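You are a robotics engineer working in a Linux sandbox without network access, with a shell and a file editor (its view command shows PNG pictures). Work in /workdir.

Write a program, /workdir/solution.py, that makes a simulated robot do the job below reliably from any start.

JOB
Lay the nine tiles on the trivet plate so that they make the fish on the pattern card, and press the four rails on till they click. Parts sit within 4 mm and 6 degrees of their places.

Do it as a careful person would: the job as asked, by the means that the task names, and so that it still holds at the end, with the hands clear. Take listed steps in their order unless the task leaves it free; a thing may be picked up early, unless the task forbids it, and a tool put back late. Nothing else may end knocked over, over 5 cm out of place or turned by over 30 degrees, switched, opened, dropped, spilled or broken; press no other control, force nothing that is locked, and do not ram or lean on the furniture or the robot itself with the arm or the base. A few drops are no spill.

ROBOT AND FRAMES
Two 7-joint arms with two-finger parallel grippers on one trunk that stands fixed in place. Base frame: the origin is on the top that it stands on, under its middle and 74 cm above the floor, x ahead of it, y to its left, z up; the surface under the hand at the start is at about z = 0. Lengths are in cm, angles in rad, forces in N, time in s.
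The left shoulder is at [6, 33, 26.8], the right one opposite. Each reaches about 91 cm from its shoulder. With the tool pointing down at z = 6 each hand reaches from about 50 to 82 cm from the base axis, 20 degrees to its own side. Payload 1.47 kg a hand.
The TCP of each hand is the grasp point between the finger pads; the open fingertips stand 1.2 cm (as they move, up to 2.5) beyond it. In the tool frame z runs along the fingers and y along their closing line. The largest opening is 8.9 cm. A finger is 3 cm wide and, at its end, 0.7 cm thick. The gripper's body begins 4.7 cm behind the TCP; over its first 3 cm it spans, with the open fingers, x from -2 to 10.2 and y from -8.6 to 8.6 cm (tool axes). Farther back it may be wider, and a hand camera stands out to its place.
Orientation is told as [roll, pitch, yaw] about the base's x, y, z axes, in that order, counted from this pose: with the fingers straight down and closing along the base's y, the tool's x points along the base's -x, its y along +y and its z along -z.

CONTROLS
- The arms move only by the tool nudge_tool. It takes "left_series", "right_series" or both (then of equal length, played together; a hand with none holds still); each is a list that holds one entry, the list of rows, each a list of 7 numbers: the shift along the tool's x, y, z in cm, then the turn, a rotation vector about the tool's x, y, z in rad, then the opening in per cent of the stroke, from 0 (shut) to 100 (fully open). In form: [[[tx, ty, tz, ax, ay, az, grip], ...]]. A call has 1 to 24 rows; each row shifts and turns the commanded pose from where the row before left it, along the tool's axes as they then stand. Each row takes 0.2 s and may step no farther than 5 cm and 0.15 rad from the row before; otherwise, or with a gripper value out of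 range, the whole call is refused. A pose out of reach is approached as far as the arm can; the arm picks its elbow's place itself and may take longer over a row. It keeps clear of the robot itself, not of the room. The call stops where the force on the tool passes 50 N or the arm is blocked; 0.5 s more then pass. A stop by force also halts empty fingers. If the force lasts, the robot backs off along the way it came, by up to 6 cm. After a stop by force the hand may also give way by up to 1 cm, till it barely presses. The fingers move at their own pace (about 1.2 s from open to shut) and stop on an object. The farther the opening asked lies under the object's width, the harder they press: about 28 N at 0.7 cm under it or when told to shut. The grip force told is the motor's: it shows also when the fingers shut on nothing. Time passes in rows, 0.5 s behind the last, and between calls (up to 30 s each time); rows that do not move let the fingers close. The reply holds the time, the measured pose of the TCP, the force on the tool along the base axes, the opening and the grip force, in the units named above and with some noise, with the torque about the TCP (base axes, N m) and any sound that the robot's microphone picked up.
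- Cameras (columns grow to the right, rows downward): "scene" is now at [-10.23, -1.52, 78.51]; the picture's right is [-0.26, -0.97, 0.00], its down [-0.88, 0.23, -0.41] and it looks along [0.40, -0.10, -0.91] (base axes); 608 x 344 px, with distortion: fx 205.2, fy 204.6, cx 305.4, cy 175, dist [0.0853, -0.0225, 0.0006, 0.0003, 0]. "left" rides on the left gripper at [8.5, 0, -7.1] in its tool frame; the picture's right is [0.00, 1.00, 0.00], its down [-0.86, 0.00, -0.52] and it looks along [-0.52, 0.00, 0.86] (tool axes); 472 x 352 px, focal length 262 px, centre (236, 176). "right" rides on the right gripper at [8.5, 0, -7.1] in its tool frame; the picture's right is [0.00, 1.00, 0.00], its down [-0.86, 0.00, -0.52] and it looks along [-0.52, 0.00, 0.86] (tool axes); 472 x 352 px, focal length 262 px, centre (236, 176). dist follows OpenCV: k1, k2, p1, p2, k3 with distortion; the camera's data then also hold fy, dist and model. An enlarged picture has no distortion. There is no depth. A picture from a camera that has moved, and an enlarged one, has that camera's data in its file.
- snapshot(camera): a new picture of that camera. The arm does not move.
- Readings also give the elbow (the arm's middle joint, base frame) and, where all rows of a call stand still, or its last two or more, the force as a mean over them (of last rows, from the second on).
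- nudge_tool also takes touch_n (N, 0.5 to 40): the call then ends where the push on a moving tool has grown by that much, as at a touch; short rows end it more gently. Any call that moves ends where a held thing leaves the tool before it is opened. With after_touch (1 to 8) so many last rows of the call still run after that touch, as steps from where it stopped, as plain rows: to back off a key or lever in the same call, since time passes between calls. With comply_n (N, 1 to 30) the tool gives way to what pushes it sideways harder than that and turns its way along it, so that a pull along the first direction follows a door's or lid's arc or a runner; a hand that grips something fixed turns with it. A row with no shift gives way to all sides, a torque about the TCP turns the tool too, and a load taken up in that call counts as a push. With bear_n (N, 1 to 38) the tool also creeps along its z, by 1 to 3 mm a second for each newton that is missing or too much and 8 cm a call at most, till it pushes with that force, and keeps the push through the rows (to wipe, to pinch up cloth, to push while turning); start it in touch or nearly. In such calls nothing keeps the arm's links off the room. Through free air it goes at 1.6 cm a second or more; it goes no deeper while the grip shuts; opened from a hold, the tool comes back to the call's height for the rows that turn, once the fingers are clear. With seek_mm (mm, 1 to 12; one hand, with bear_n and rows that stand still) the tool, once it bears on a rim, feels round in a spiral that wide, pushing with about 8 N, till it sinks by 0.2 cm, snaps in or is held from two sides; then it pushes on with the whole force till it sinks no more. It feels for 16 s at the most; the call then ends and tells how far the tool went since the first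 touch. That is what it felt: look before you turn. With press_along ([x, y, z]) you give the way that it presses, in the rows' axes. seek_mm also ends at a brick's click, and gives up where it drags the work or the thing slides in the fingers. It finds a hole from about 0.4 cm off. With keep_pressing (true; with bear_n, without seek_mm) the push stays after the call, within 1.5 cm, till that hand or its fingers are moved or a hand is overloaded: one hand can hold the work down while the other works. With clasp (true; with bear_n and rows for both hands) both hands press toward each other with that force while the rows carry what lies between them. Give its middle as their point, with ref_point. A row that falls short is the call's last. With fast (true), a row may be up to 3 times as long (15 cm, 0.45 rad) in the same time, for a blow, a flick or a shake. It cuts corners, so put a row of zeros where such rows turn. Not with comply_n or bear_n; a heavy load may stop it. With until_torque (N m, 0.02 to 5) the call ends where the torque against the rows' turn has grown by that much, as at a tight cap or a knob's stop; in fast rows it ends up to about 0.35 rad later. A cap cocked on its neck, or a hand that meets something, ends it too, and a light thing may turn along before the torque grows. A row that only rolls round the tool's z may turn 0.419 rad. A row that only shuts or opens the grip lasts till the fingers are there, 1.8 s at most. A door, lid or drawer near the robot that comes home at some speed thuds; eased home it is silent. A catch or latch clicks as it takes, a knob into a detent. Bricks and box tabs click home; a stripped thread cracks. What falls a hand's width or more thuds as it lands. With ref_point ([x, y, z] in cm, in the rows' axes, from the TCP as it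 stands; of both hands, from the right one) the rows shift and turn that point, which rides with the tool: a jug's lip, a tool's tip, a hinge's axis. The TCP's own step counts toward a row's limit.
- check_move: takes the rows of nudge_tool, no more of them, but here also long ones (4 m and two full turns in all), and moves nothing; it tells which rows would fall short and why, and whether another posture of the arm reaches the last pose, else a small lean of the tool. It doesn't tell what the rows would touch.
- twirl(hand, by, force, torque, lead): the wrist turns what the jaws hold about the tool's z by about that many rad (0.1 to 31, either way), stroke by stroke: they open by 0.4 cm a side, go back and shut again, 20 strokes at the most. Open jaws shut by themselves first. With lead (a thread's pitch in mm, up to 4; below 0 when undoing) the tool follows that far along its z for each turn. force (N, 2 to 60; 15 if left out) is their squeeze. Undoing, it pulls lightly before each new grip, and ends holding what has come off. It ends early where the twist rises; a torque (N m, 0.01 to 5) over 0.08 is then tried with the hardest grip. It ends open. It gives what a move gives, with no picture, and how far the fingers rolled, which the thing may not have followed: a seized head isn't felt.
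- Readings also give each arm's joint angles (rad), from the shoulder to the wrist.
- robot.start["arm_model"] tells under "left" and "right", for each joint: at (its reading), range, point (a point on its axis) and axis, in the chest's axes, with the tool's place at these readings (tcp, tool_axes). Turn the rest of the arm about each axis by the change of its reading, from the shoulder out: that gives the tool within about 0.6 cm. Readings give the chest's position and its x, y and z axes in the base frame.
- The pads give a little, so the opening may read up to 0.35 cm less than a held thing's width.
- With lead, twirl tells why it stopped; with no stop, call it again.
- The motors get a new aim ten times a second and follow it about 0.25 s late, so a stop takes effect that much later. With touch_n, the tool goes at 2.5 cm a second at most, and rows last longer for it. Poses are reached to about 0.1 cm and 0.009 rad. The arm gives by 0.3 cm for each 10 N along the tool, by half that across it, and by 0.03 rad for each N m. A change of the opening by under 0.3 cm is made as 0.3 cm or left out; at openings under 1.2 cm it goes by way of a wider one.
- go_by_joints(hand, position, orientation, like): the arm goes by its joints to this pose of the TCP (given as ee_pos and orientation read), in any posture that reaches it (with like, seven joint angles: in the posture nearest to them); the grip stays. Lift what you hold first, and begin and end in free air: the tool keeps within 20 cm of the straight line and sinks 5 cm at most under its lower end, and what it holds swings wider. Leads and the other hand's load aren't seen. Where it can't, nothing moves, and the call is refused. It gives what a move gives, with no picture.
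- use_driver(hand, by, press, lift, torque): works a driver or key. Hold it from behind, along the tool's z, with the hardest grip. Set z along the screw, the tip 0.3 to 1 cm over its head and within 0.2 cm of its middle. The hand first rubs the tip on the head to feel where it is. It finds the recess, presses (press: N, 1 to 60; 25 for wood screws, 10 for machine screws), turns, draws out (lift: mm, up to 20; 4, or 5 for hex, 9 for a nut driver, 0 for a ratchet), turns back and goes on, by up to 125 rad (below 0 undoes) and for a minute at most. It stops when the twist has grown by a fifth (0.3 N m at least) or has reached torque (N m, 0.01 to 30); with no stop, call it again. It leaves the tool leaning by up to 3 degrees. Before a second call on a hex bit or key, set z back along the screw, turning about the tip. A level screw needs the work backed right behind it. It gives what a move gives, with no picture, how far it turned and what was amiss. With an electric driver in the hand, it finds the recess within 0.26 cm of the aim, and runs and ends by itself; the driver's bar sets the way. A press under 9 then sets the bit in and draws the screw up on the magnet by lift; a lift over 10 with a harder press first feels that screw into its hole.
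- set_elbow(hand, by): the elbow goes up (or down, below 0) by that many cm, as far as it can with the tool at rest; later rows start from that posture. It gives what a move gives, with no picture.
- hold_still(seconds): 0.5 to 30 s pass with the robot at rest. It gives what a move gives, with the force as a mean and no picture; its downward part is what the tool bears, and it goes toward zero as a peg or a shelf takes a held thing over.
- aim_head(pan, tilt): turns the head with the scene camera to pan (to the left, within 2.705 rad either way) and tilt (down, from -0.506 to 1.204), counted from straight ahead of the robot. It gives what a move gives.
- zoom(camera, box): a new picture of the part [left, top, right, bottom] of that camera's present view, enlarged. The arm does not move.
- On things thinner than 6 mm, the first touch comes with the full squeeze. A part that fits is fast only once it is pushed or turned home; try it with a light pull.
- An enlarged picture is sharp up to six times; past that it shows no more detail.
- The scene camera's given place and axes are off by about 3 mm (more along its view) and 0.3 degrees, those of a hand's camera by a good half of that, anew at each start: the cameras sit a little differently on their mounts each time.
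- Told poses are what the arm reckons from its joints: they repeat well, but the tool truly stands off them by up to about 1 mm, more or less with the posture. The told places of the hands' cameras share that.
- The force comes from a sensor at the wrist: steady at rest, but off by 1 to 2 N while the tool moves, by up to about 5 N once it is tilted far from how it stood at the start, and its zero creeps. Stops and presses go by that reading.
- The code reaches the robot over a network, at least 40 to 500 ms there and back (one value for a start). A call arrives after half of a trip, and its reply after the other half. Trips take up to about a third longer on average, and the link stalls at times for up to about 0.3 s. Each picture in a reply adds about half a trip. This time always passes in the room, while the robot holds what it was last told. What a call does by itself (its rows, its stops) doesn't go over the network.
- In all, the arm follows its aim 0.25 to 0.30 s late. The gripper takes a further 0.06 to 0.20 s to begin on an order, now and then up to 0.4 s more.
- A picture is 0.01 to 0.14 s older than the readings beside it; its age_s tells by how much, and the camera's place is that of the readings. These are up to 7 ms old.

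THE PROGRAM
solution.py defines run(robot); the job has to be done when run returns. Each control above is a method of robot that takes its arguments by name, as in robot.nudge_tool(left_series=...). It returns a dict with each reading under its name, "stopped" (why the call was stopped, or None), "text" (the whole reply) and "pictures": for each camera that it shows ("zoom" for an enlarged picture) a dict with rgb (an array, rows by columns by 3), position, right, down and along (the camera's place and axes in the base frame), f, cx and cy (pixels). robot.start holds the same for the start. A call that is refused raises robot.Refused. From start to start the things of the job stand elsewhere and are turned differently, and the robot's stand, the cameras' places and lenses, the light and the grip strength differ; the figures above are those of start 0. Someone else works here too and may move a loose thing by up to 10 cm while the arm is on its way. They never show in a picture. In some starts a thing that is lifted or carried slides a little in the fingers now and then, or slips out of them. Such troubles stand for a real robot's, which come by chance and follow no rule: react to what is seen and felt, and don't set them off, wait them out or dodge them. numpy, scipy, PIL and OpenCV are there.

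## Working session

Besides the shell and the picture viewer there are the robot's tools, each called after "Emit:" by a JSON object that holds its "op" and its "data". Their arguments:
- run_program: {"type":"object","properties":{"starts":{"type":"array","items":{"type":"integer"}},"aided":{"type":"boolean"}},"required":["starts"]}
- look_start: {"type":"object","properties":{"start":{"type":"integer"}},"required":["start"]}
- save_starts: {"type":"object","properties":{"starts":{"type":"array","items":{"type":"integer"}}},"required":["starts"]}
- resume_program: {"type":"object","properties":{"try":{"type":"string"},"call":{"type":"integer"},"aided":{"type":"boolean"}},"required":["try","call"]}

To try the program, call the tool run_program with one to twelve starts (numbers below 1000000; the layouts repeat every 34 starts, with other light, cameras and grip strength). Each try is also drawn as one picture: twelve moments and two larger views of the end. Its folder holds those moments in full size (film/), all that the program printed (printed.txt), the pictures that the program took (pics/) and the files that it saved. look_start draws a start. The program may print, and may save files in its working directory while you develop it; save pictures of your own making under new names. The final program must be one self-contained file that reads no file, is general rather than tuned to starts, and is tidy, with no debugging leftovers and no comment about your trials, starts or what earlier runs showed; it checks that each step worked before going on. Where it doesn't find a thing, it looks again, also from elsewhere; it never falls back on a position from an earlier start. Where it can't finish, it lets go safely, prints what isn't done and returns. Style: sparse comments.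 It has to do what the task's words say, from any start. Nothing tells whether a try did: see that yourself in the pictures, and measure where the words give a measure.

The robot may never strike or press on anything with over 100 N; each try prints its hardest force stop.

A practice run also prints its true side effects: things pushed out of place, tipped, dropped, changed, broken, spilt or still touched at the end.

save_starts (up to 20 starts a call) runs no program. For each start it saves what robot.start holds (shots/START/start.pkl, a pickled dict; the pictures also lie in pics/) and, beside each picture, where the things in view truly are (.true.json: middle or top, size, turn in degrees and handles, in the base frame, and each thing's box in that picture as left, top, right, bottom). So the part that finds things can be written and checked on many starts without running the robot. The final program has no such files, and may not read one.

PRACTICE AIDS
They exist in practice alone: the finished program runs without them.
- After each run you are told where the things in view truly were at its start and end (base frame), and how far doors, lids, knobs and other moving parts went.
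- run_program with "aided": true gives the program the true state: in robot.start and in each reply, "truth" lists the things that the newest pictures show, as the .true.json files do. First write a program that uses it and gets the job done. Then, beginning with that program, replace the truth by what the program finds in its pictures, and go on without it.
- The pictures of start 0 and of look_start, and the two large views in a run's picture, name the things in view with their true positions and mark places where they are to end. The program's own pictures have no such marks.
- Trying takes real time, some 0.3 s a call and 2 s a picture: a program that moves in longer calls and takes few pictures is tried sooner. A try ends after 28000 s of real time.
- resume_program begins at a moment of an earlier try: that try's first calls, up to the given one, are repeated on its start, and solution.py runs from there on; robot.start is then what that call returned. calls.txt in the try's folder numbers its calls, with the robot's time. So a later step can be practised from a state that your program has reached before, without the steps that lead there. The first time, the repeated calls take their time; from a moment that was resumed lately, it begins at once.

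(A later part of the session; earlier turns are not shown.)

```bash
cd /workdir; grep -h -B3 -A2 "DEV STOPPED" runs/061_start*/dev.log | cut -c1-260; echo ---131; grep -n -E "MISPLACE|ROLL|CLASP|TURNED|TIPPING|SWEEP|SETBACK|found|STAGING|DRAG|plan a" runs/061_start131/dev.log | cut -c1-200 | head -40; echo ---126;  grep -n -E "MISPLACE|ROLL|CLASP|TURNED|TIPPING|SWEEP|SETBACK|found|STAGING|DRAG|plan a" runs/061_start126/dev.log | cut -c1-200 | head -40
```

```text
DEV strays 0:[0.3 0.2] 6:[0.2 1.2] 1:[ 0.  -1.2] 5:[-0.5 -0.6] 8:[-0.2 -0.1] 7:[-0.1 -0.4] 2:[ 0.  -1.1] 3:[-0.3  0.7] 4:[-0.2 -0.8]
DEV chart 0:[-0.1  1.  -0.1] 6:[-0.3  0.8 -0.1] 1:[ 0.1 -0.4  0.2] 5:[ 0.2 -0.4  0. ] 8:[ 0.5 -0.5  0. ] 7:[-0.  -0.8 -0. ] 2:[ 0.7 -0.3  0.1] None:[ 0.4 -0.   0.1] None:[-0.   0.9 -0.1] 3:[-0.8  0.9 -0.1] None:[-0.3  0.2 -0.2] 4:[-0.1 -0.6 -0.1] None:[ 0.3 -0
DEV press 8 0.11 0.09 [-1.0, -2.0, 8.4] None
DEV STOPPED nudge_tool 906.0 stopped in row 3 (right hand): the force on the tool passed its limit at 50 N (the readings are from after the stop); th ['run', 'run', 'run', 'work', 'press_rail', 'nudge']
DEV press 16 0.11 0.1 [-0.3, -0.2, 1.2] None
DEV press 24 0.11 0.09 [-1.8, -1.9, 20.3] None
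--
DEV press 24 0.02 0.02 [-1.4, 1.5, 21.5] None
DEV press 30 0.02 0.02 [-0.1, 1.1, 27.3] None
DEV press 30 0.02 0.02 [-0.7, 2.3, 29.4] None
DEV STOPPED nudge_tool 1001.0 stopped in row 3 (left hand): the force on the tool passed its limit at 50 N (the readings are from after the stop); the ['run', 'run', 'work', 'press_rail', 'bear', 'nudge']
DEV plate [-0.3 -0.2 -0. ] [0. 0.] 42 -0.06
DEV strays 3:[-0.2  0.5] 4:[-0.5  0.3] 6:[1.  0.6] 5:[-1.   0.6] 1:[-0.4  0.1] 8:[0.3 0.4] 0:[-0.   0.3] 2:[-0.4  0.2] 7:[0.7 0.6]
---131
29:DEV STAGING [ 30. -48.   3.] right 6.3 2.3 0.5 [-1.1  0.   1.8]
49:DEV STAGING [ 30. -48.  -0.] right 2.1 7.4 0.5 [-0.  -1.1  1.8]
69:DEV STAGING [ 30.  -45.    1.4] right 1.1 5.1 0.25 [-0.  -0.6  1.7]
93:DEV plan a short rail [ 48.8 -38.4   1.2] ('right', 5.7, 1.3, 0) t 472.5
117:DEV MISPLACE flip 10 573.2
118:DEV plan a short rail [52.2 16.1  1.2] ('left', 5.6, 1.3, 0) t 573.2
123:DEV TURNED
124:DEV found a short rail [ 51.5 -16.1   1.2] [0. 0.] 
128:DEV ROLL True -> False 3.1 
129:DEV plan a short rail [ 51.5 -16.1   1.2] None t 617.4
130:Setback: no way was found to bring a short rail to its place.
131:DEV SETBACK no way was found to bring a short rail to its place 617.4 
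132:DEV SWEEP [8.75       0.         1.57079633] left 3.1 4.5
134:DEV found a short rail [ 51.6 -16.1   1.2] [0. 0.] 
138:DEV ROLL True -> False 3.1 
139:DEV plan a short rail [ 51.6 -16.1   1.2] None t 647.3
140:Setback: no way was found to bring a short rail to its place.
141:DEV SETBACK no way was found to bring a short rail to its place 647.3 
142:DEV found a short rail [ 51.6 -16.1   1.2] [0. 0.] 
154:DEV ROLL True -> False 3.0 
155:DEV plan a short rail [ 51.6 -16.1   1.2] None t 694.3
156:Setback: no way was found to bring a short rail to its place.
157:DEV SETBACK no way was found to bring a short rail to its place 694.3 
158:DEV SWEEP [8.75       0.         1.57079633] left 3.0 4.5
160:DEV found a short rail [ 51.5 -16.1   1.2] [0. 0.] 
164:DEV ROLL True -> False 3.1 
165:DEV plan a short rail [ 51.5 -16.1   1.2] None t 725.4
166:Setback: no way was found to bring a short rail to its place.
167:DEV SETBACK no way was found to bring a short rail to its place 725.4 
168:DEV found a short rail [ 51.5 -16.1   1.2] [0. 0.] 
170:DEV ROLL True -> False 3.1 
171:DEV plan a short rail [ 51.5 -16.1   1.2] None t 729.3
172:Setback: no way was found to bring a short rail to its place.
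173:DEV SETBACK no way was found to bring a short rail to its place 729.3 
174:DEV found a short rail [ 51.5 -16.1   1.2] [0. 0.] 
176:DEV ROLL True -> False 3.0 
177:DEV plan a short rail [ 51.5 -16.1   1.2] None t 731.1
178:Setback: no way was found to bring a short rail to its place.
179:DEV SETBACK no way was found to bring a short rail to its place 731.1 
180:DEV SWEEP [8.75       0.         1.57079633] left 3.1 4.5
---126
7:DEV SETBACK tile 5 is not in the fingers 55.0 
8:DEV found tile 5 [13.9 -1.9  1.2] [0. 0.] 
11:DEV STAGING [24.   6.   1.5] left 2.0 3.1 0.25 [-0.  -0.6  1.7]
97:DEV plan a short rail [ 56.5 -39.6   1.2] ('right', 6.5, 1.0, 8) t 440.4
99:DEV plan a short rail [ 55.7 -38.5   1.2] ('right', 6.5, 1.0, 8) t 452.5
114:DEV plan a short rail [57.1 17.5  1.2] ('left', 9.2, -0.2, 0) t 500.8
115:DEV STAGING [39.  27.   0.9] left 4.3 2.3 0.0 [-5.5  0.   1.6]
118:DEV plan a short rail [39.  27.   1.2] ('right', 1.3, 7.8, 0) t 537.5
137:DEV MISPLACE flip 11 611.7
138:DEV plan a long rail [ 39.9 -46.2   1.2] ('right', 1.3, 4.0, 0) t 611.7
143:DEV TURNED
145:DEV found a long rail [43.8 -0.2  2.8] [0. 0.] ON EDGE
148:DEV ROLL True -> True 2.7 ON EDGE
149:DEV plan a long rail [43.8 -0.2  2.8] None t 664.1
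150:DEV STAGING [27.   9.   7.8] right 0.4 4.6 0.0 [0.  0.  1.6]
152:DEV ROLL True -> True 2.6 ON EDGE
153:DEV plan a long rail [43.7 -0.2  2.1] None t 679.4
154:DEV STAGING [27.   9.   4.6] left 2.6 3.5 0.0 [3.5 0.  1.6]
157:DEV TIPPING away True
173:DEV plan a long rail [44.2 11.5  1.2] ('right', 1.3, 5.1, 0) t 765.1
197:DEV plan a long rail [25.4  9.2  1.2] ('right', 1.2, 4.0, 0) t 858.8
220:DEV SETBACK there is no room to take a long rail off again 918.2 
222:DEV SETBACK there is no room to take a long rail off again 918.2 
224:DEV SETBACK there is no room to take a long rail off again 918.2 
226:DEV SETBACK there is no room to take a long rail off again 918.2 
228:DEV SETBACK there is no room to take a long rail off again 918.2 
230:DEV SETBACK there is no room to take a long rail off again 918.2 
```

```bash
cd /workdir; n=$(grep -n "MISPLACE" runs/061_start145/dev.log | head -1 | cut -d: -f1); grep -n -E "MISPLACE|ROLL|CLASP|TURNED|TIPPING|SWEEP|SETBACK|found|STAGING|DRAG|plan a|DEV chart|DEV mount|PUSH" runs/061_start145/dev.log | cut -c1-330 | head -90
```

```text
3:DEV mount left 4 [ 0.1122 -0.0324  0.0144 -0.0006 -0.0027  0.0002] [ 40.051 -16.065  -0.924]
8:DEV SETBACK tile 5 is not in the fingers 50.2 
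9:DEV found tile 5 [ 21.7 -20.1   1.2] [0. 0.] 
18:DEV chart 4:[-1.6  0.4  0.2]
20:DEV STAGING [ 30.  -30.    3.1] right 5.7 2.0 0.5 [-1.1  0.   1.8]
21:DEV mount right 4 [-0.111   0.0525  0.1571 -0.0011 -0.0036 -0.0002] [ 40.146 -16.17   -0.928]
29:DEV SETBACK tile 2 does not sit well in the fingers 153.0 
30:DEV found tile 2 [ 38.5 -20.    2.1] [0. 0.] 
33:DEV chart 4:[-1.6  0.4  0.2]
35:DEV STAGING [ 30.  -45.   -1.8] right 2.4 3.5 0.0 [0.  0.  1.4]
38:DEV STAGING [ 30.  -45.   -1.8] right 1.4 5.1 0.25 [0.  0.6 1.7]
48:DEV chart 4:[-1.  -0.3 -0.1] 1:[-1.4  1.1 -0.2]
56:DEV chart 3:[ 0.1 -0.6 -0.5] 4:[ 0.6  0.  -0.3] 1:[-1.4  1.6 -0.1]
64:DEV chart 3:[ 0.2 -0.6 -0.6] 5:[ 1.6  0.5 -0.1] 4:[ 0.6 -0.1 -0.3] 1:[-1.3  1.5 -0.1]
66:DEV STAGING [ 54.  -42.    1.9] right 4.9 1.8 0.25 [-0.  -0.6  1.7]
71:DEV SETBACK tile 8 is not in the fingers 301.3 
72:DEV found tile 8 [20.8 -2.9  1.8] [-16.   0.] 
75:DEV chart 3:[-0.3 -0.6 -0.4] 5:[1.3 0.5 0. ] 4:[ 0.4 -0.  -0.3] 1:[-1.6  1.6 -0.3]
77:DEV STAGING [ 54.  -42.    6.9] right 1.2 5.3 0.0 [0.  0.  1.4]
79:DEV SETBACK tile 8 is not where it was seen 316.9 
80:DEV found tile 8 [15.2 -5.1  1.2] [0. 0.] 
89:DEV chart 3:[-0.2 -1.  -0.6] 5:[1.5 0.3 0.1] 4:[ 0.6 -0.3 -0.3] 1:[-1.4  1.6 -0.2] 7:[-0.2 -1.7 -0.1]
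97:DEV chart 3:[ 0.1 -1.7  0.4] 5:[1.3 0.5 0. ] 0:[-0.7 -0.5 -0.6] 4:[ 0.5 -0.1 -0.2] 1:[ 0.2  1.4 -0. ] 7:[-0.2 -1.4  0.2]
103:DEV SETBACK tile 3 is not in the fingers 417.1 
104:DEV found tile 3 [ 38.2 -12.8   3.4] [1. 2.] 
107:DEV chart 3:[ 0.1 -1.7  0.4] 5:[ 1.4  0.5 -0.1] 0:[-0.7 -0.5 -0.6] 4:[ 0.5 -0.1 -0.2] 1:[ 0.2  1.4 -0. ] 7:[-0.2 -1.4  0.2]
109:DEV STAGING [ 54. -42.  -1.] right 1.5 3.6 0.0 [0.  0.  1.4]
119:DEV chart 3:[ 0.2 -1.7  0.4] 5:[ 1.2 -0.7 -0.1] 0:[-0.9 -0.6 -0.1] 4:[ 0.7 -0.4 -0.6] 1:[-0.6  1.5  0.2] 7:[-0.2 -1.4  0.3] 2:[-0.5 -0.3  0.3]
127:DEV chart 3:[ 0.5  0.6 -0.1] 5:[ 1.2 -0.9 -0.1] 0:[-1.   0.7 -0.1] 6:[-0.6  0.4 -0.4] 4:[ 0.7 -0.6 -0.4] 1:[-0.7  1.2  0.3] 7:[-0.1 -1.4  0.3] 2:[-0.6 -0.4  0.3]
135:DEV chart 3:[0.2 1.2 0. ] 8:[-0.4  0.  -0. ] 5:[1.6 0.4 0.1] 0:[-1.1  1.  -0.1] 6:[-1.1  0.5  0. ] 4:[0.8 0.3 0.1] 1:[-0.7  2.6  0.4] 7:[-0.7 -1.5  0.1] 2:[-0.1  1.1  0.1]
136:DEV plan a short rail [27.3 12.5  1.2] ('right', 1.2, 5.4, 0) t 551.5
143:DEV chart 3:[ 0.6  1.2 -0.1] 8:[-0.7  0.2  0.1] 5:[1.2 0.3 0.2] None:[-0.7 -0.8 -0.2] 0:[-1.   1.2 -0.1] 6:[-1.   0.6 -0. ] 4:[0.7 0.2 0.1] 1:[-0.7  1.6  0.2] 7:[-0.9 -1.2  0.2] 2:[-0.6  0.3  0.2]
149:DEV chart 3:[ 0.5  1.  -0.2] 8:[-0.8  0.1  0.1] 5:[1.1 0.2 0.2] None:[-0.4 -0.6 -0.2] 0:[-1.   1.1 -0.1] 6:[-1.1  0.5 -0.1] 4:[0.7 0.1 0.1] 1:[-0.7  1.4  0.2] 7:[-0.9 -1.5  0.2] 2:[-0.6  0.2  0.2]
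151:DEV PUSH tile 6 right [1. 0.] excess 0.12 aim -0.02 0.0 2.8 room 0.48 cam out True
154:DEV chart 3:[-0.7  1.   0. ] 8:[-0.7  0.2  0. ] 5:[-0.5  0.2 -0. ] None:[-0.4 -0.4  0.1] 0:[-1.3  1.2 -0. ] 6:[-0.9  0.7  0. ] 4:[-0.5  0.2 -0. ] 1:[-0.8  1.5  0.3] 7:[-0.8 -1.2  0.2] 2:[-0.6  0.3  0. ]
155:DEV MISPLACE flip 10 620.6
156:DEV plan a short rail [ 63.6 -38.3   1.2] ('right', 1.3, 7.8, 0) t 620.6
161:DEV TURNED
162:DEV found a short rail [ 46.8 -24.8   1.2] [0. 0.] 
165:DEV chart 3:[-0.6  1.  -0.1] 8:[-0.5 -0.2 -0.1] 5:[-0.2 -0.  -0.1] None:[-0.3 -0.4 -0. ] 0:[-1.1  1.2 -0.1] 6:[-1.   0.6 -0.1] 4:[-0.4  0.1 -0.1] 1:[-0.6  1.5  0.1] 7:[-0.8 -1.4  0. ] 2:[-0.2  0.3 -0.1]
166:DEV ROLL True -> False 2.2 
167:DEV plan a short rail [ 46.8 -24.8   1.2] None t 651.5
168:DEV DRAG a short rail [ 0.8 -1.8] right 8.4 [ 0.  0. -1.]
170:DEV ROLL True -> False 4.1 
171:DEV plan a short rail [ 47.6 -26.6   1.2] ('right', 0.9, 7.2, 0) t 669.1
176:DEV SETBACK a short rail is not in the fingers 684.1 
177:DEV SWEEP [8.75       0.         1.57079633] left 9.6 7.5
179:DEV found a short rail [ 49.3 -28.4   1.2] [0. 0.] 
182:DEV chart 3:[-0.7  1.   0.1] 8:[-0.6  0.1 -0. ] 5:[-0.4  0.1 -0.2] None:[-0.5 -0.5 -0. ] 0:[-1.4  1.3 -0.1] 6:[-1.   0.7 -0. ] 4:[-0.5  0.1 -0.1] 1:[-0.8  1.5  0.2] 7:[-0.8 -1.2  0.2] 2:[-0.5  0.3 -0. ]
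183:DEV plan a short rail [ 49.3 -28.4   1.2] None t 731.2
184:DEV STAGING [ 51.  -45.    0.6] right 1.3 7.1 0.0 [-3.5  0.   1.6]
187:DEV plan a short rail [ 51.  -45.    1.2] ('right', 1.1, 7.8, 0) t 755.0
194:DEV chart 3:[-0.6  1.  -0.1] 8:[-0.7 -0.   0. ] 5:[-0.5  0.2 -0. ] None:[-0.6 -0.7 -0.3] 0:[-1.1  1.2 -0.1] 6:[-1.1  0.5 -0. ] 4:[-0.5  0.2 -0.1] 1:[-0.8  1.5  0.3] 7:[-0.9 -1.5  0.2] 2:[-0.6  0.4  0.1] None:[ 1.  -0.8  0.3]
200:DEV chart 3:[-0.6  1.  -0.1] 8:[-0.8  0.1  0. ] 5:[-0.5  0.1 -0.1] None:[-0.5 -0.6 -0.3] 0:[-1.   1.1 -0. ] 6:[-1.   0.6 -0. ] 4:[-0.6  0.1 -0. ] 1:[-0.8  1.4  0.2] 7:[-0.9 -1.3  0.2] 2:[-0.6  0.3  0.1] None:[ 0.6 -0.6  0.1]
202:DEV PUSH tile 2 right [0. 1.] excess 0.15 aim -0.02 0.0 2.8 room 0.48 cam out True
205:DEV chart 3:[-1. -0. -1.] 8:[-0.7 -0.4  0.5] 5:[-0.5  0.3 -0.1] None:[-0.3 -0.4 -0.2] 0:[-1.   1.3 -0.1] 6:[-1.5 -0.2 -1. ] 4:[-0.5 -0.5 -0.1] 1:[-0.8 -0.4 -0.1] 7:[-1.  -1.3  0.1] 2:[-0.6  0.4  0. ] None:[ 0.6 -0.6  0.2]
207:DEV PUSH tile 1 right [0. 1.] excess 0.13 aim -0.02 -0.3 2.8 room 0.48 cam out False
210:DEV chart 3:[-1.2 -0.3 -0.6] 8:[-0.7 -0.2  0.5] 5:[-0.5  0.3 -0.1] None:[-0.6 -0.2 -0.2] 0:[-1.3  0.1  0. ] 6:[-1.5 -0.4 -0.6] 4:[-0.5 -0.4 -0.1] 1:[-0.9 -0.4 -0.1] 7:[-1.  -1.1  0.2] 2:[-0.6  0.4 -0. ] None:[ 0.6 -0.3  0.1]
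211:DEV plan a long rail [ 48.9 -34.6   1.2] ('right', 1.2, 4.1, 0) t 837.9
219:DEV chart 3:[-1.1 -0.4 -0.5] 8:[-0.7 -0.2  0.5] 5:[-0.5  0.3 -0.1] None:[-0.6 -0.1 -0.1] None:[-0.5  0.9 -0.2] 0:[-1.2  0.1 -0. ] 6:[-1.5 -0.4 -0.5] 4:[-0.5 -0.4 -0.1] 1:[-0.8 -0.4 -0. ] 7:[-1.  -1.1  0.2] 2:[-0.6  0.4 -0. ] None:[ 0.6 -0.4  0.1]
225:DEV chart 3:[-1.2 -0.3 -0.5] 8:[-0.7 -0.3  0.5] 5:[-0.5  0.2 -0.1] None:[-0.8 -0.2 -0.2] None:[-0.1  0.5 -0.2] 0:[-1.4  0.1  0. ] 6:[-1.5 -0.4 -0.6] 4:[-0.6 -0.4 -0.1] 1:[-0.8 -0.3 -0. ] 7:[-1.  -1.1  0.2] 2:[-0.6  0.4 -0. ] None:[ 0.6 -0.4  0.2]
227:DEV PUSH tile 8 right [ 0. -1.] excess 0.12 aim -0.02 0.0 2.8 room 0.48 cam out False
230:DEV chart 3:[-1.2 -0.5 -0.5] 8:[-0.6 -0.4  0.5] 5:[-0.5  0.2 -0. ] None:[-0.7 -0.4 -0. ] None:[-0.1 -0.1 -0.1] 0:[-1.3 -0.   0.1] 6:[-1.6 -0.7 -0.5] 4:[-0.6 -0.  -0.1] 1:[-0.8  0.1 -0.1] 7:[-1.  -0.2 -0. ] 2:[-0.6  0.5  0. ] None:[ 0.7 -0.5  0.1]
231:DEV MISPLACE flip 12 908.9
232:DEV plan a long rail [23.3  7.5  1.2] ('right', 1.3, 7.8, 0) t 908.9
237:DEV TURNED
238:DEV found a long rail [ 30.6 -23.3   1.2] [0. 0.] 
241:DEV chart 3:[-1.2 -0.6 -0.4] 8:[-0.6 -0.4  0.5] 5:[-0.5  0.3 -0.1] None:[-0.4 -0.4 -0. ] None:[0.  0.6 0. ] 0:[-1.3 -0.1  0.1] 6:[-1.5 -0.6 -0.6] 4:[-0.7 -0.  -0. ] 1:[-0.9  0.1  0. ] 7:[-1.  -0.1 -0. ] 2:[-0.6  0.5  0. ] None:[ 0.1 -0.3  0.1]
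242:DEV ROLL True -> False 3.2 
243:DEV plan a long rail [ 30.6 -23.3   1.2] ('left', 8.7, 1.2, 0) t 935.7
251:DEV chart 3:[-1.4 -0.5 -0.5] 8:[-0.6 -0.4  0.6] 5:[-0.5  0.2 -0. ] None:[-0.7 -0.6 -0.2] None:[-0.2  0.6 -0.2] 0:[-1.5 -0.   0. ] 6:[-1.6 -0.6 -0.6] 4:[-0.6 -0.  -0.2] 1:[-1.   0.2 -0.1] 7:[-0.9 -0.1 -0. ] 2:[-0.7  0.5  0. ] None:[ 0.4 -0.6  0.1] None:[0. 0. 0.]
259:DEV chart 3:[-1.4 -0.5 -0.3] 8:[-0.6 -0.4  0.4] 5:[-0.5  0.2 -0. ] None:[-0.8 -0.9  0.1] None:[-0.2  0.7 -0.3] 0:[-1.5  0.1  0.2] 6:[-1.6 -0.6 -0.5] 4:[-0.6 -0.  -0.1] 1:[-1.   0.3 -0.1] 7:[-1.  -0.1  0. ] 2:[-0.7  0.5  0. ] None:[ 0.5 -0.5  0.1] None:[-0.6 -1.2  0.5]
260:DEV CLASP None [array([-0.68, -0.  ,  0.03]), array([0.56, 0.01, 0.1 ])] [array([5.2, 1.9, 1.4]), array([-8.7, -0.9, -1.1])]
261:DEV CLASP None [array([-0.54, -0.07,  1.57]), array([0.71, 0.06, 1.97])] [array([ 7.2,  1.3, -1.3]), array([-6.8,  0. , -1.1])]
262:DEV CLASP None [array([-0.54,  2.48,  1.55]), array([0.7 , 2.65, 1.97])] [array([ 7.1,  0.5, -1.5]), array([-6.6, -0.4, -0.8])]
263:DEV CLASP None [array([-0.59,  2.48,  1.34]), array([0.65, 2.64, 1.5 ])] [array([8.5, 0.3, 3.6]), array([-7.4, -0.1, -0.9])]
265:DEV chart 3:[-1.3 -0.4 -0.5] 8:[-0.6 -0.4  0.4] 5:[-0.5  0.2  0.1] None:[-1.1 -0.4 -0.5] None:[-0.3  0.7 -0.1] 0:[-1.6  0.1  0.1] 6:[-1.6 -0.6 -0.5] 4:[-0.7 -0.   0. ] 1:[-1.1  0.2 -0.1] 7:[-1.  -0.1  0. ] 2:[-0.8  0.4 -0.1] None:[ 0.7 -0.5  0.2]
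266:DEV plan a long rail [ 35.1 -19.8   3.3] None t 1046.6
267:DEV STAGING [ 39.  -36.    6.9] right 1.5 3.5 0.0 [0.  0.  1.6]
270:DEV plan a long rail [ 39.  -36.    1.2] ('right', 1.1, 7.8, 0) t 1068.9
275:DEV TURNED
276:DEV SWEEP [ 0.   -8.75  0.  ] left 9.6 7.5
278:DEV found a long rail [ 29.7 -24.    1.2] [0. 0.] 
281:DEV chart 3:[-9.4 -0.1 -0.3] 8:[-6.6 -0.6  0.5] 5:[-6.4  0.3 -0.1] None:[-1.1 -0.4 -0.5] None:[-0.3  0.7 -0.1] 6:[-9.4 -0.9 -0.5] 4:[-7.3  0.1 -0.2] 1:[-1.1  0.2 -0.1] 7:[-7.7 -0.5  0. ] 2:[-6.6  1.  -0.3] None:[ 0.7 -0.5  0.2]
283:Setback: no way was found to bring tile 1 to its place.
284:DEV SETBACK no way was found to bring tile 1 to its place 1124.8 
285:DEV found tile 1 [40.9 -8.9  2.1] [0. 0.] 
288:DEV chart 3:[-9.2 -0.2 -0.1] 8:[-6.7 -0.5  0.5] 5:[-6.6  0.3 -0.1] None:[-1.1 -0.4 -0.5] None:[-0.3  0.7 -0.1] 6:[-9.4 -0.8 -0.7] 4:[-7.4  0.1 -0.3] 1:[-7.9  1.1 -0.3] 7:[-7.7 -0.4  0. ] 2:[-6.7  0.9 -0.3] None:[ 0.7 -0.5  0.2] 0:[-7.3  0.5 -0.1]
290:DEV PUSH tile 7 left [ 0. -1.] excess 0.11 aim -0.02 -0.4 2.8 room 0.47 cam out True
292:DEV chart 3:[-8.1 -0.2 -0.6] 8:[-7.1 -0.5  0.3] 5:[-6.9  0.4 -0.2] None:[-1.1 -0.4 -0.5] None:[-0.3  0.7 -0.1] 6:[-8.4 -0.6 -0.5] 4:[-7.3  0.2 -0.3] 1:[-7.5  1.   0. ] 7:[-7.7 -0.3 -0.1] 2:[-6.9  1.1 -0.1] None:[-3.9 -0.3  2.2] 0:[-8.1  0.6 -0.1]
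```

```bash
cd /workdir; cat src/40_plan.py
```

```text
CARRY_GAP, HOVER = 3.1, 6.0
SHALLOW, DEEP = 0.7, 0.9

Grip = namedtuple("Grip", "offset axes")
Take = namedtuple("Take", "hand grip posture margin cost")
Plan = namedtuple("Plan", "cost margin hand grip hover goal spin bend")


class Part:
    """A tile (told by its cell) or a rail (0 short, 1 long), with the middle and the axes of its top face."""

    def __init__(self, centre, axes, tile=None, rail=None, on_edge=False):
        self.centre, self.axes, self.tile, self.rail, self.on_edge = centre, axes, tile, rail, on_edge
        self.turns = np.arange(4) * np.pi / 2 if rail is None else np.array([0, np.pi])
        self.seat, self.clicked, self.face_down = None, False, False

    @property
    def name(self):
        return f"tile {self.tile + 1}" if self.rail is None else ("a short rail", "a long rail")[self.rail]

    @property
    def pose(self):
        return flat_pose(self.centre, self.axes)

    @property
    def thickness(self):
        return RAIL_WIDTH if self.on_edge else THICKNESS

    @property
    def width(self):
        return TILE_SIDE if self.rail is None else THICKNESS if self.on_edge else RAIL_WIDTH

    @property
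    def half(self):
        return np.array([TILE_SIDE / 2 if self.rail is None else RAIL_HALF[self.rail], self.width / 2])

    def lay(self, pose, top):
        self.centre, self.axes = np.r_[pose[:2], top], turn3(pose[2])

    def lies_on(self, level):
        slack = 0.3 if self.rail is None else 0.45
        return abs(self.centre[2] - self.thickness - level) < slack and self.axes[2, 2] > np.cos(0.065)

    def distance(self, points):
        """Distance to the part and to all that is under it."""
        local = (points - self.centre) @ self.axes
        return box_distance(np.concatenate([np.abs(local[..., :2]) - self.half, local[..., 2:]], -1))

    def tool(self, grip):
        return self.centre + self.axes @ grip.offset, self.axes @ grip.axes

    def rim(self):
        """Points round the part, in its own frame."""
        t = np.linspace(0, 1, 12, endpoint=False)[:, None, None]
        return at_height(((SQUARE + t * (np.roll(SQUARE, 1, 0) - SQUARE)) * self.half).reshape(-1, 2), 0)

    def grip(self, depth, turn, pitch=0.0, shift=0.0):
        R = tool_axes(turn, pitch)
        return Grip([shift, 0, 1.5 * abs(np.sin(pitch)) - depth] - tip_length(self.width) * R[:, 2], R)

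    def any_grips(self):
        """Tool poses in the part's frame, also leaning and off the middle."""
        shifts = (0,) if self.rail is None else (0, -3.5, 3.5, -5.5, 5.5)
        return [self.grip(DEEP, *way) for way in itertools.product(self.turns, (0, -0.25, 0.25, -0.5, 0.5), shifts)]


def tool_for(grip, pose, top):
    """The tool's pose that holds a part level at a planar pose; takes one pose or many."""
    turn = Rotation.from_rotvec(pose[..., 2:] * UP).as_matrix()
    return at_height(pose[..., :2], top) + turn @ grip.offset, turn @ grip.axes


def fingertips(p, R, opening, tip):
    """Points on the ends of the two fingers."""
    across = np.linspace(-FINGER_HALF, FINGER_HALF, 7)
    return p + [(x, s * (opening / 2 + y), tip) for x in across for s in (-1, 1) for y in (0, 0.6)] @ R.T


def carry_way(start, goal, spin, bend):
    t = np.linspace(0, 1, 20)[:, None]
    line = goal[:2] - start[:2]
    across = turn2(np.pi / 2) @ line / (np.linalg.norm(line) + 1e-6)
    turn = spin + wrap(goal[2] - start[2] - spin)
    return np.c_[start[:2] + t * line + bend * np.sin(np.pi * t) * across, start[2] + turn * np.clip(1.5 * t - 0.3, 0, 1)]


class Planner:
    """Chooses hand, grip and way for carrying a part low over the table, by playing the arm's motion through."""

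    def __init__(self, room):
        self.room = room
        self.missed = []

    def margins(self, hand, q, opening):
        room, body = self.room.clearance(hand, q, opening, self.room.rest)
        return np.minimum(room, body - 0.5)

    def doubt(self, hand, p, R):
        """Cost of a grip that is like one that failed before."""
        return sum(3 * (abs(R[:, 1] @ axes[:, 1]) > 0.9) + 3 * (hand == used and R[:, 0] @ axes[:, 0] > 0.9)
                   for used, at, axes in self.missed if np.linalg.norm(p - at) < 1.5)

    def takes(self, part, grips, distance):
        """Ways to take the part where it lies; `distance` tells what is near it."""
        found = []
        for hand, grip in itertools.product(HANDS, grips):
            p, R = part.tool(grip)
            tips = fingertips(p, R, part.width + 1.1, tip_length(part.width))
            arm = self.room.arms[hand]
            q = arm.postures(p, R) if tips[:, 2].min() > 0.1 and R[2, 2] < -0.7 else []
            if not len(q):
                continue
            room = distance(tips).min()
            margin = np.minimum(self.margins(hand, q, part.width + 1.1), 1.4 + 7 * room)
            extra = (6 * max(0.5 - room, 0) + 3 * np.arccos(-grip.axes[2, 2]) + 0.3 * np.abs(grip.offset[0])
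                     + 4 * (tips - part.centre).dot(part.axes[:, 2]).min() + 4 * DEEP + self.doubt(hand, p, R))
            cost = arm.strain(q) + 2 * np.maximum(3 - margin, 0)
            found += [Take(hand, grip, q[i], margin[i], extra) for i in np.argsort(cost)[:4] if margin[i] > -0.3]
        return found

    def plans(self, part, takes, goals, top, bends=(0,)):
        """Plans for bringing the part to any of the goals, best first."""
        found = []
        for hand, arm in self.room.arms.items():
            options = [(take, goal, spin, bend) for take in takes if take.hand == hand for goal in goals for bend in bends
                       for spin in wrap(goal[2] - part.pose[2]) + np.array([0, -2, 2]) * np.pi if abs(spin) < 4.8]
            if not options:
                continue
            ways = np.array([carry_way(part.pose, *option[1:]) for option in options])
            ways = np.concatenate([ways, ways[:, -1:]], 1)
            tops = np.r_[np.full(ways.shape[1] - 1, CARRY_GAP + part.thickness), top]
            p, R = map(np.array, zip(*(tool_for(option[0].grip, way, tops) for option, way in zip(options, ways))))
            q = np.array([option[0].posture for option in options])
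            at, axes = arm.forward(q)[:2]
            hover, good = arm.inverse(q, at + HOVER * UP, axes, 8)
            track = [hover]
            for k in range(ways.shape[1]):
                q, reached = arm.inverse(q, p[:, k], R[:, k], 4)
                good &= reached & (np.minimum(q - arm.low, arm.high - q).min(1) > 0.1)
                track.append(q)
            track = np.stack(track, 1)
            for i in np.flatnonzero(good):
                (_, grip, _, margin, extra), goal, spin, bend = options[i]
                load = np.array([placed(pose, part.rim()) for pose in ways[i, 1:]]) + (CARRY_GAP + 0.6) * UP
                margin = min(margin, self.margins(hand, track[i], part.width + 1.1).min(),
                             self.room.fixed_distance(load).min() + 1.0)
                cost = (extra + arm.strain(track[i]).max() + 2 * max(3.5 - margin, 0)
                        + 0.1 * np.abs(np.diff(track[i], axis=0)).sum() + 0.03 * abs(bend))
                found.append(Plan(cost, margin, hand, grip, hover[i], goal, spin, bend))
        return sorted(found, key=lambda plan: plan.cost)

    def routes(self, part, takes, goals, top):
        """As plans, on curved ways too where the straight ones are tight."""
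        found = self.plans(part, takes, goals, top)
        if not found or found[0].margin < min(2.5, max(take.margin for take in takes) - 0.3):
            found += self.plans(part, takes, goals, top, (-16, -8, 8, 16))
        return sorted((plan for plan in found if plan.margin > -0.3), key=lambda plan: plan.cost)

    def drag(self, part, way):
        """A plan for drawing a part along with the shut fingers set on its top, or None."""
        found = []
        for hand, yaw, pitch in itertools.product(HANDS, np.arange(8) * np.pi / 4, (0, -0.3, 0.3, -0.55, 0.55)):
            arm, R = self.room.arms[hand], tool_axes(yaw, pitch)
            offset = -R @ (-1.5 * np.sign(R[2, 0]) * (pitch != 0), 0, tip_length(0))
            q = arm.postures(part.centre + offset, R)
            if not len(q):
                continue
            hover, above = arm.inverse(q, part.centre + offset + HOVER * UP, R, 8)
            end, along = arm.inverse(q, part.centre + offset + np.r_[way, 0], R, 8)
            margin = np.min([self.margins(hand, posture, 0) for posture in (hover, q, end)], axis=0)
            cost = arm.strain(q) + 2 * np.maximum(3 - margin, 0) + 3 * abs(pitch) + self.doubt(hand, part.centre + offset, R)
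            found += [Plan(cost[i], margin[i], hand, Grip(part.axes.T @ offset, part.axes.T @ R), hover[i], way, 0, 0)
                      for i in np.flatnonzero(above & along & (margin > 0))]
        return min(found, key=lambda plan: plan.cost, default=None)

    def end_holds(self, hand, part, outward, way):
        """Ways to set a corner of the shut fingers beside a rail's end, as (cost, postures on the way, p, R)."""
        arm, found = self.room.arms[hand], []
        corner = part.centre + (part.half[0] + 0.6) * outward - THICKNESS / 2 * UP
        for turn, lean in itertools.product((0, np.pi), (0.05, 0.2, 0.4)[:2 + part.rail]):
            R = Rotation.from_rotvec(lean * np.cross(UP, outward)).as_matrix() @ tool_axes(np.arctan2(outward[1], outward[0]) + turn)
            p = corner - R @ (-FINGER_HALF * np.sign(R[:, 0] @ outward), 0, tip_length(0))
            for q in arm.postures(p, R):
                track, reached = arm.inverse(np.tile(q, (3, 1)), p + np.array([HOVER * UP, 0 * UP, way]), R, 8)
                margin = self.margins(hand, track, 0).min()
                if reached.all() and margin > 0.3:
                    found.append((arm.strain(track).max() + 2 * max(3 - margin, 0) + 2 * lean, track, p, R))
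        return found

    def clasp(self, part, way):
        """For each hand (hover, p, R), so that the two can take a rail between them and shift it; or None."""
        found = []
        for outward in (part.axes[:, 0], -part.axes[:, 0]):
            lefts, rights = self.end_holds("left", part, outward, way), self.end_holds("right", part, -outward, way)
            for cost, track, p, R in lefts if rights else ():
                tracks = np.vstack([right[1] for right in rights])
                gaps = np.min([self.room.clearance("right", tracks, 0, {"left": q})[1] for q in track], axis=0)
                found += [(cost + right[0] + 2 * max(4 - gap, 0), {"left": (track[0], p, R), "right": (right[1][0], *right[2:])})
                          for right, gap in zip(rights, gaps.reshape(-1, 3).min(1)) if gap > 1]
        return min(found, key=lambda option: option[0])[1] if found else None
```

```bash
cd /workdir; sed -n 200,222p runs/061_start126/dev.log | cut -c1-250; echo; sed -n 270,300p runs/061_start145/dev.log | cut -c1-200; cat dev/pics.py; python dev/pics.py runs/061_start145 1060 1130
```

```text
DEV plate [-0.5 -0.1  0. ] [24.  0.] 15 -0.04
DEV held 1.0 [-0.02 -0.05 -0.  ] [-0.1 -0.1 -0.1] [-0.5 -0.1]
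DEV lowered 0.89 0.1 0 0 [0.5, -0.1, 0.4]
DEV eased 0.88 out/along [ 0.1 -0. ] [-0.5, -0.3, 7.2] None
DEV plate [-0.2  0.   0. ] [22.  0.] 17 -0.04
DEV held 0.97 [-0.01 -0.    0.  ] [-0.7  0.3 -0.1] [-0.8 -0.7]
DEV lowered 0.88 0.1 0.07 0 [0.2, 0.4, 0.5]
DEV plate [ 0.2 -0.5 -0. ] [0. 0.] 44 0.03
DEV strays 0:[0.3 0.2] 6:[0.2 1.2] 1:[ 0.  -1.2] 5:[-0.5 -0.6] 8:[-0.2 -0.1] 7:[-0.1 -0.4] 2:[ 0.  -1.1] 3:[-0.3  0.7] 4:[-0.2 -0.8]
DEV chart 0:[-0.1  1.  -0.1] 6:[-0.3  0.8 -0.1] 1:[ 0.1 -0.4  0.2] 5:[ 0.2 -0.4  0. ] 8:[ 0.5 -0.5  0. ] 7:[-0.  -0.8 -0. ] 2:[ 0.7 -0.3  0.1] None:[ 0.4 -0.   0.1] None:[-0.   0.9 -0.1] 3:[-0.8  0.9 -0.1] None:[-0.3  0.2 -0.2] 4:[-0.1 -0.6 -0.1] Non
DEV press 8 0.11 0.09 [-1.0, -2.0, 8.4] None
DEV STOPPED nudge_tool 906.0 stopped in row 3 (right hand): the force on the tool passed its limit at 50 N (the readings are from after the stop); th ['run', 'run', 'run', 'work', 'press_rail', 'nudge']
DEV press 16 0.11 0.1 [-0.3, -0.2, 1.2] None
DEV press 24 0.11 0.09 [-1.8, -1.9, 20.3] None
DEV press 30 0.11 0.09 [-2.1, -1.7, 28.0] None
DEV press 30 0.11 0.09 [-1.1, -1.7, 29.2] None
DEV plate [-0.1 -0.1  0. ] [0. 0.] 44 0.01
DEV strays 0:[0.2 0.2] 6:[0.1 1.2] 1:[-0.  -1.2] 5:[-0.5 -0.6] 8:[-0.3 -0.1] 7:[-0.2 -0.4] 2:[-0.1 -1.1] 3:[-0.3  0.7] 4:[-0.2 -0.8]
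DEV chart 0:[-0.2  1.  -0.1] 6:[-0.4  0.8 -0.2] 1:[ 0.1 -0.4  0.2] 5:[ 0.3 -0.4  0. ] 8:[ 0.5 -0.5  0. ] 7:[-0.1 -0.8 -0. ] 2:[ 0.7 -0.3  0.1] None:[0.4 0.  0.1] None:[ 0.   0.7 -0.1] 3:[-0.7  0.9 -0.1] None:[-0.3  0.2 -0.2] 4:[-0.1 -0.6 -0. ] None:[
Setback: there is no room to take a long rail off again.
DEV SETBACK there is no room to take a long rail off again 918.2 
Setback: there is no room to take a long rail off again.
DEV SETBACK there is no room to take a long rail off again 918.2 

DEV plan a long rail [ 39.  -36.    1.2] ('right', 1.1, 7.8, 0) t 1068.9
DEV refind [0.05 0.01 0.  ] 0.01 [0. 0.]
DEV gripped 2.11 26.8 [0.05 0.07 0.02] depth 0.68
DEV plate [ 1.3  0.2 -0.1] [26.  0.] 20 -0.02
DEV held 1.0 [ 0.06 -0.02 -0.  ] [0.2 0.2 0.3] [0.7 0.2]
DEV TURNED
DEV SWEEP [ 0.   -8.75  0.  ] left 9.6 7.5
DEV swept [ 7.3 -1.2] None
DEV found a long rail [ 29.7 -24.    1.2] [0. 0.] 
DEV head survey 13 True lacks [] [0, 1, 0, 1]
DEV plate [ 3.  -1.3  0.4] [53. 54.] 42 0.01
DEV chart 3:[-9.4 -0.1 -0.3] 8:[-6.6 -0.6  0.5] 5:[-6.4  0.3 -0.1] None:[-1.1 -0.4 -0.5] None:[-0.3  0.7 -0.1] 6:[-9.4 -0.9 -0.5] 4:[-7.3  0.1 -0.2] 1:[-1.1  0.2 -0.1] 7:[-7.7 -0.5  0. ] 2:[-6.6  1.  
DEV plan tile 1 [41.  -8.9  2.5] None t 1124.8
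Setback: no way was found to bring tile 1 to its place.
DEV SETBACK no way was found to bring tile 1 to its place 1124.8 
DEV found tile 1 [40.9 -8.9  2.1] [0. 0.] 
DEV head survey 13 True lacks [] [0, 1, 0, 1]
DEV plate [0.3 0.  0. ] [53. 54.] 36 -0.03
DEV chart 3:[-9.2 -0.2 -0.1] 8:[-6.7 -0.5  0.5] 5:[-6.6  0.3 -0.1] None:[-1.1 -0.4 -0.5] None:[-0.3  0.7 -0.1] 6:[-9.4 -0.8 -0.7] 4:[-7.4  0.1 -0.3] 1:[-7.9  1.1 -0.3] 7:[-7.7 -0.4  0. ] 2:[-6.7  0.9 
DEV plate [ 2.   2.5 -0. ] [ 8. 63.] 11 0.04
DEV PUSH tile 7 left [ 0. -1.] excess 0.11 aim -0.02 -0.4 2.8 room 0.47 cam out True
DEV plate [-1.1 -1.8 -0.1] [ 0. 62.] 36 -0.02
DEV chart 3:[-8.1 -0.2 -0.6] 8:[-7.1 -0.5  0.3] 5:[-6.9  0.4 -0.2] None:[-1.1 -0.4 -0.5] None:[-0.3  0.7 -0.1] 6:[-8.4 -0.6 -0.5] 4:[-7.3  0.2 -0.3] 1:[-7.5  1.   0. ] 7:[-7.7 -0.3 -0.1] 2:[-6.9  1.1 
DEV plate [ 0.4  0.5 -0.1] [11. 63.] 14 -0.04
DEV PUSH tile 7 left [ 0. -1.] excess 0.08 aim -0.07 -0.3 2.8 room 0.47 cam out True
DEV pushed [ 0.3 -0.3] 0.03 None [0.4, 0.4, -0.4]
DEV plate [-0.3 -0.6 -0. ] [ 0. 62.] 38 -0.06
DEV chart 3:[-8.1  1.1  0.2] 8:[-7.2 -0.4  0.5] 5:[-7.   0.4 -0. ] None:[-1.1 -0.4 -0.5] None:[-0.3  0.7 -0.1] 6:[-8.2  1.   0.2] 4:[-7.3 -0.  -0.1] 1:[-7.7  0.9  0.2] 7:[-7.7 -0.3 -0. ] 2:[-7.1  0.9 
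DEV plate [-1.2  0.5 -0.1] [50. 61.] 7 -0.0
DEV PUSH tile 9 left [ 0. -1.] excess 0.06 aim -0.02 0.6 2.0 room 0.44 cam out True
DEV plate [ 1.  -0.6  0.1] [13. 63.] 38 -0.08
import sys,glob
d=sys.argv[1]
pics=[f.split('/')[-1] for f in sorted(glob.glob(d+'/pics/*.png'),key=lambda f:int(f.split('/')[-1].split('_')[0])) if '/000_' not in f]
calls=[l.split() for l in open(d+'/calls.txt') if 'snapshot' in l or 'zoom' in l]
lo,hi=(float(sys.argv[2]),float(sys.argv[3])) if len(sys.argv)>2 else (0,1e9)
print(len(pics),len(calls))
for p,c in zip(pics,calls):
    if lo<=float(c[1])<=hi: print(p,c[0],c[1])
304 304
662_right.png 606 1074.5
667_right.png 611 1085.5
685_left.png 628 1122.7
687_left.png 630 1124.9
689_left.png 632 1129.0
```

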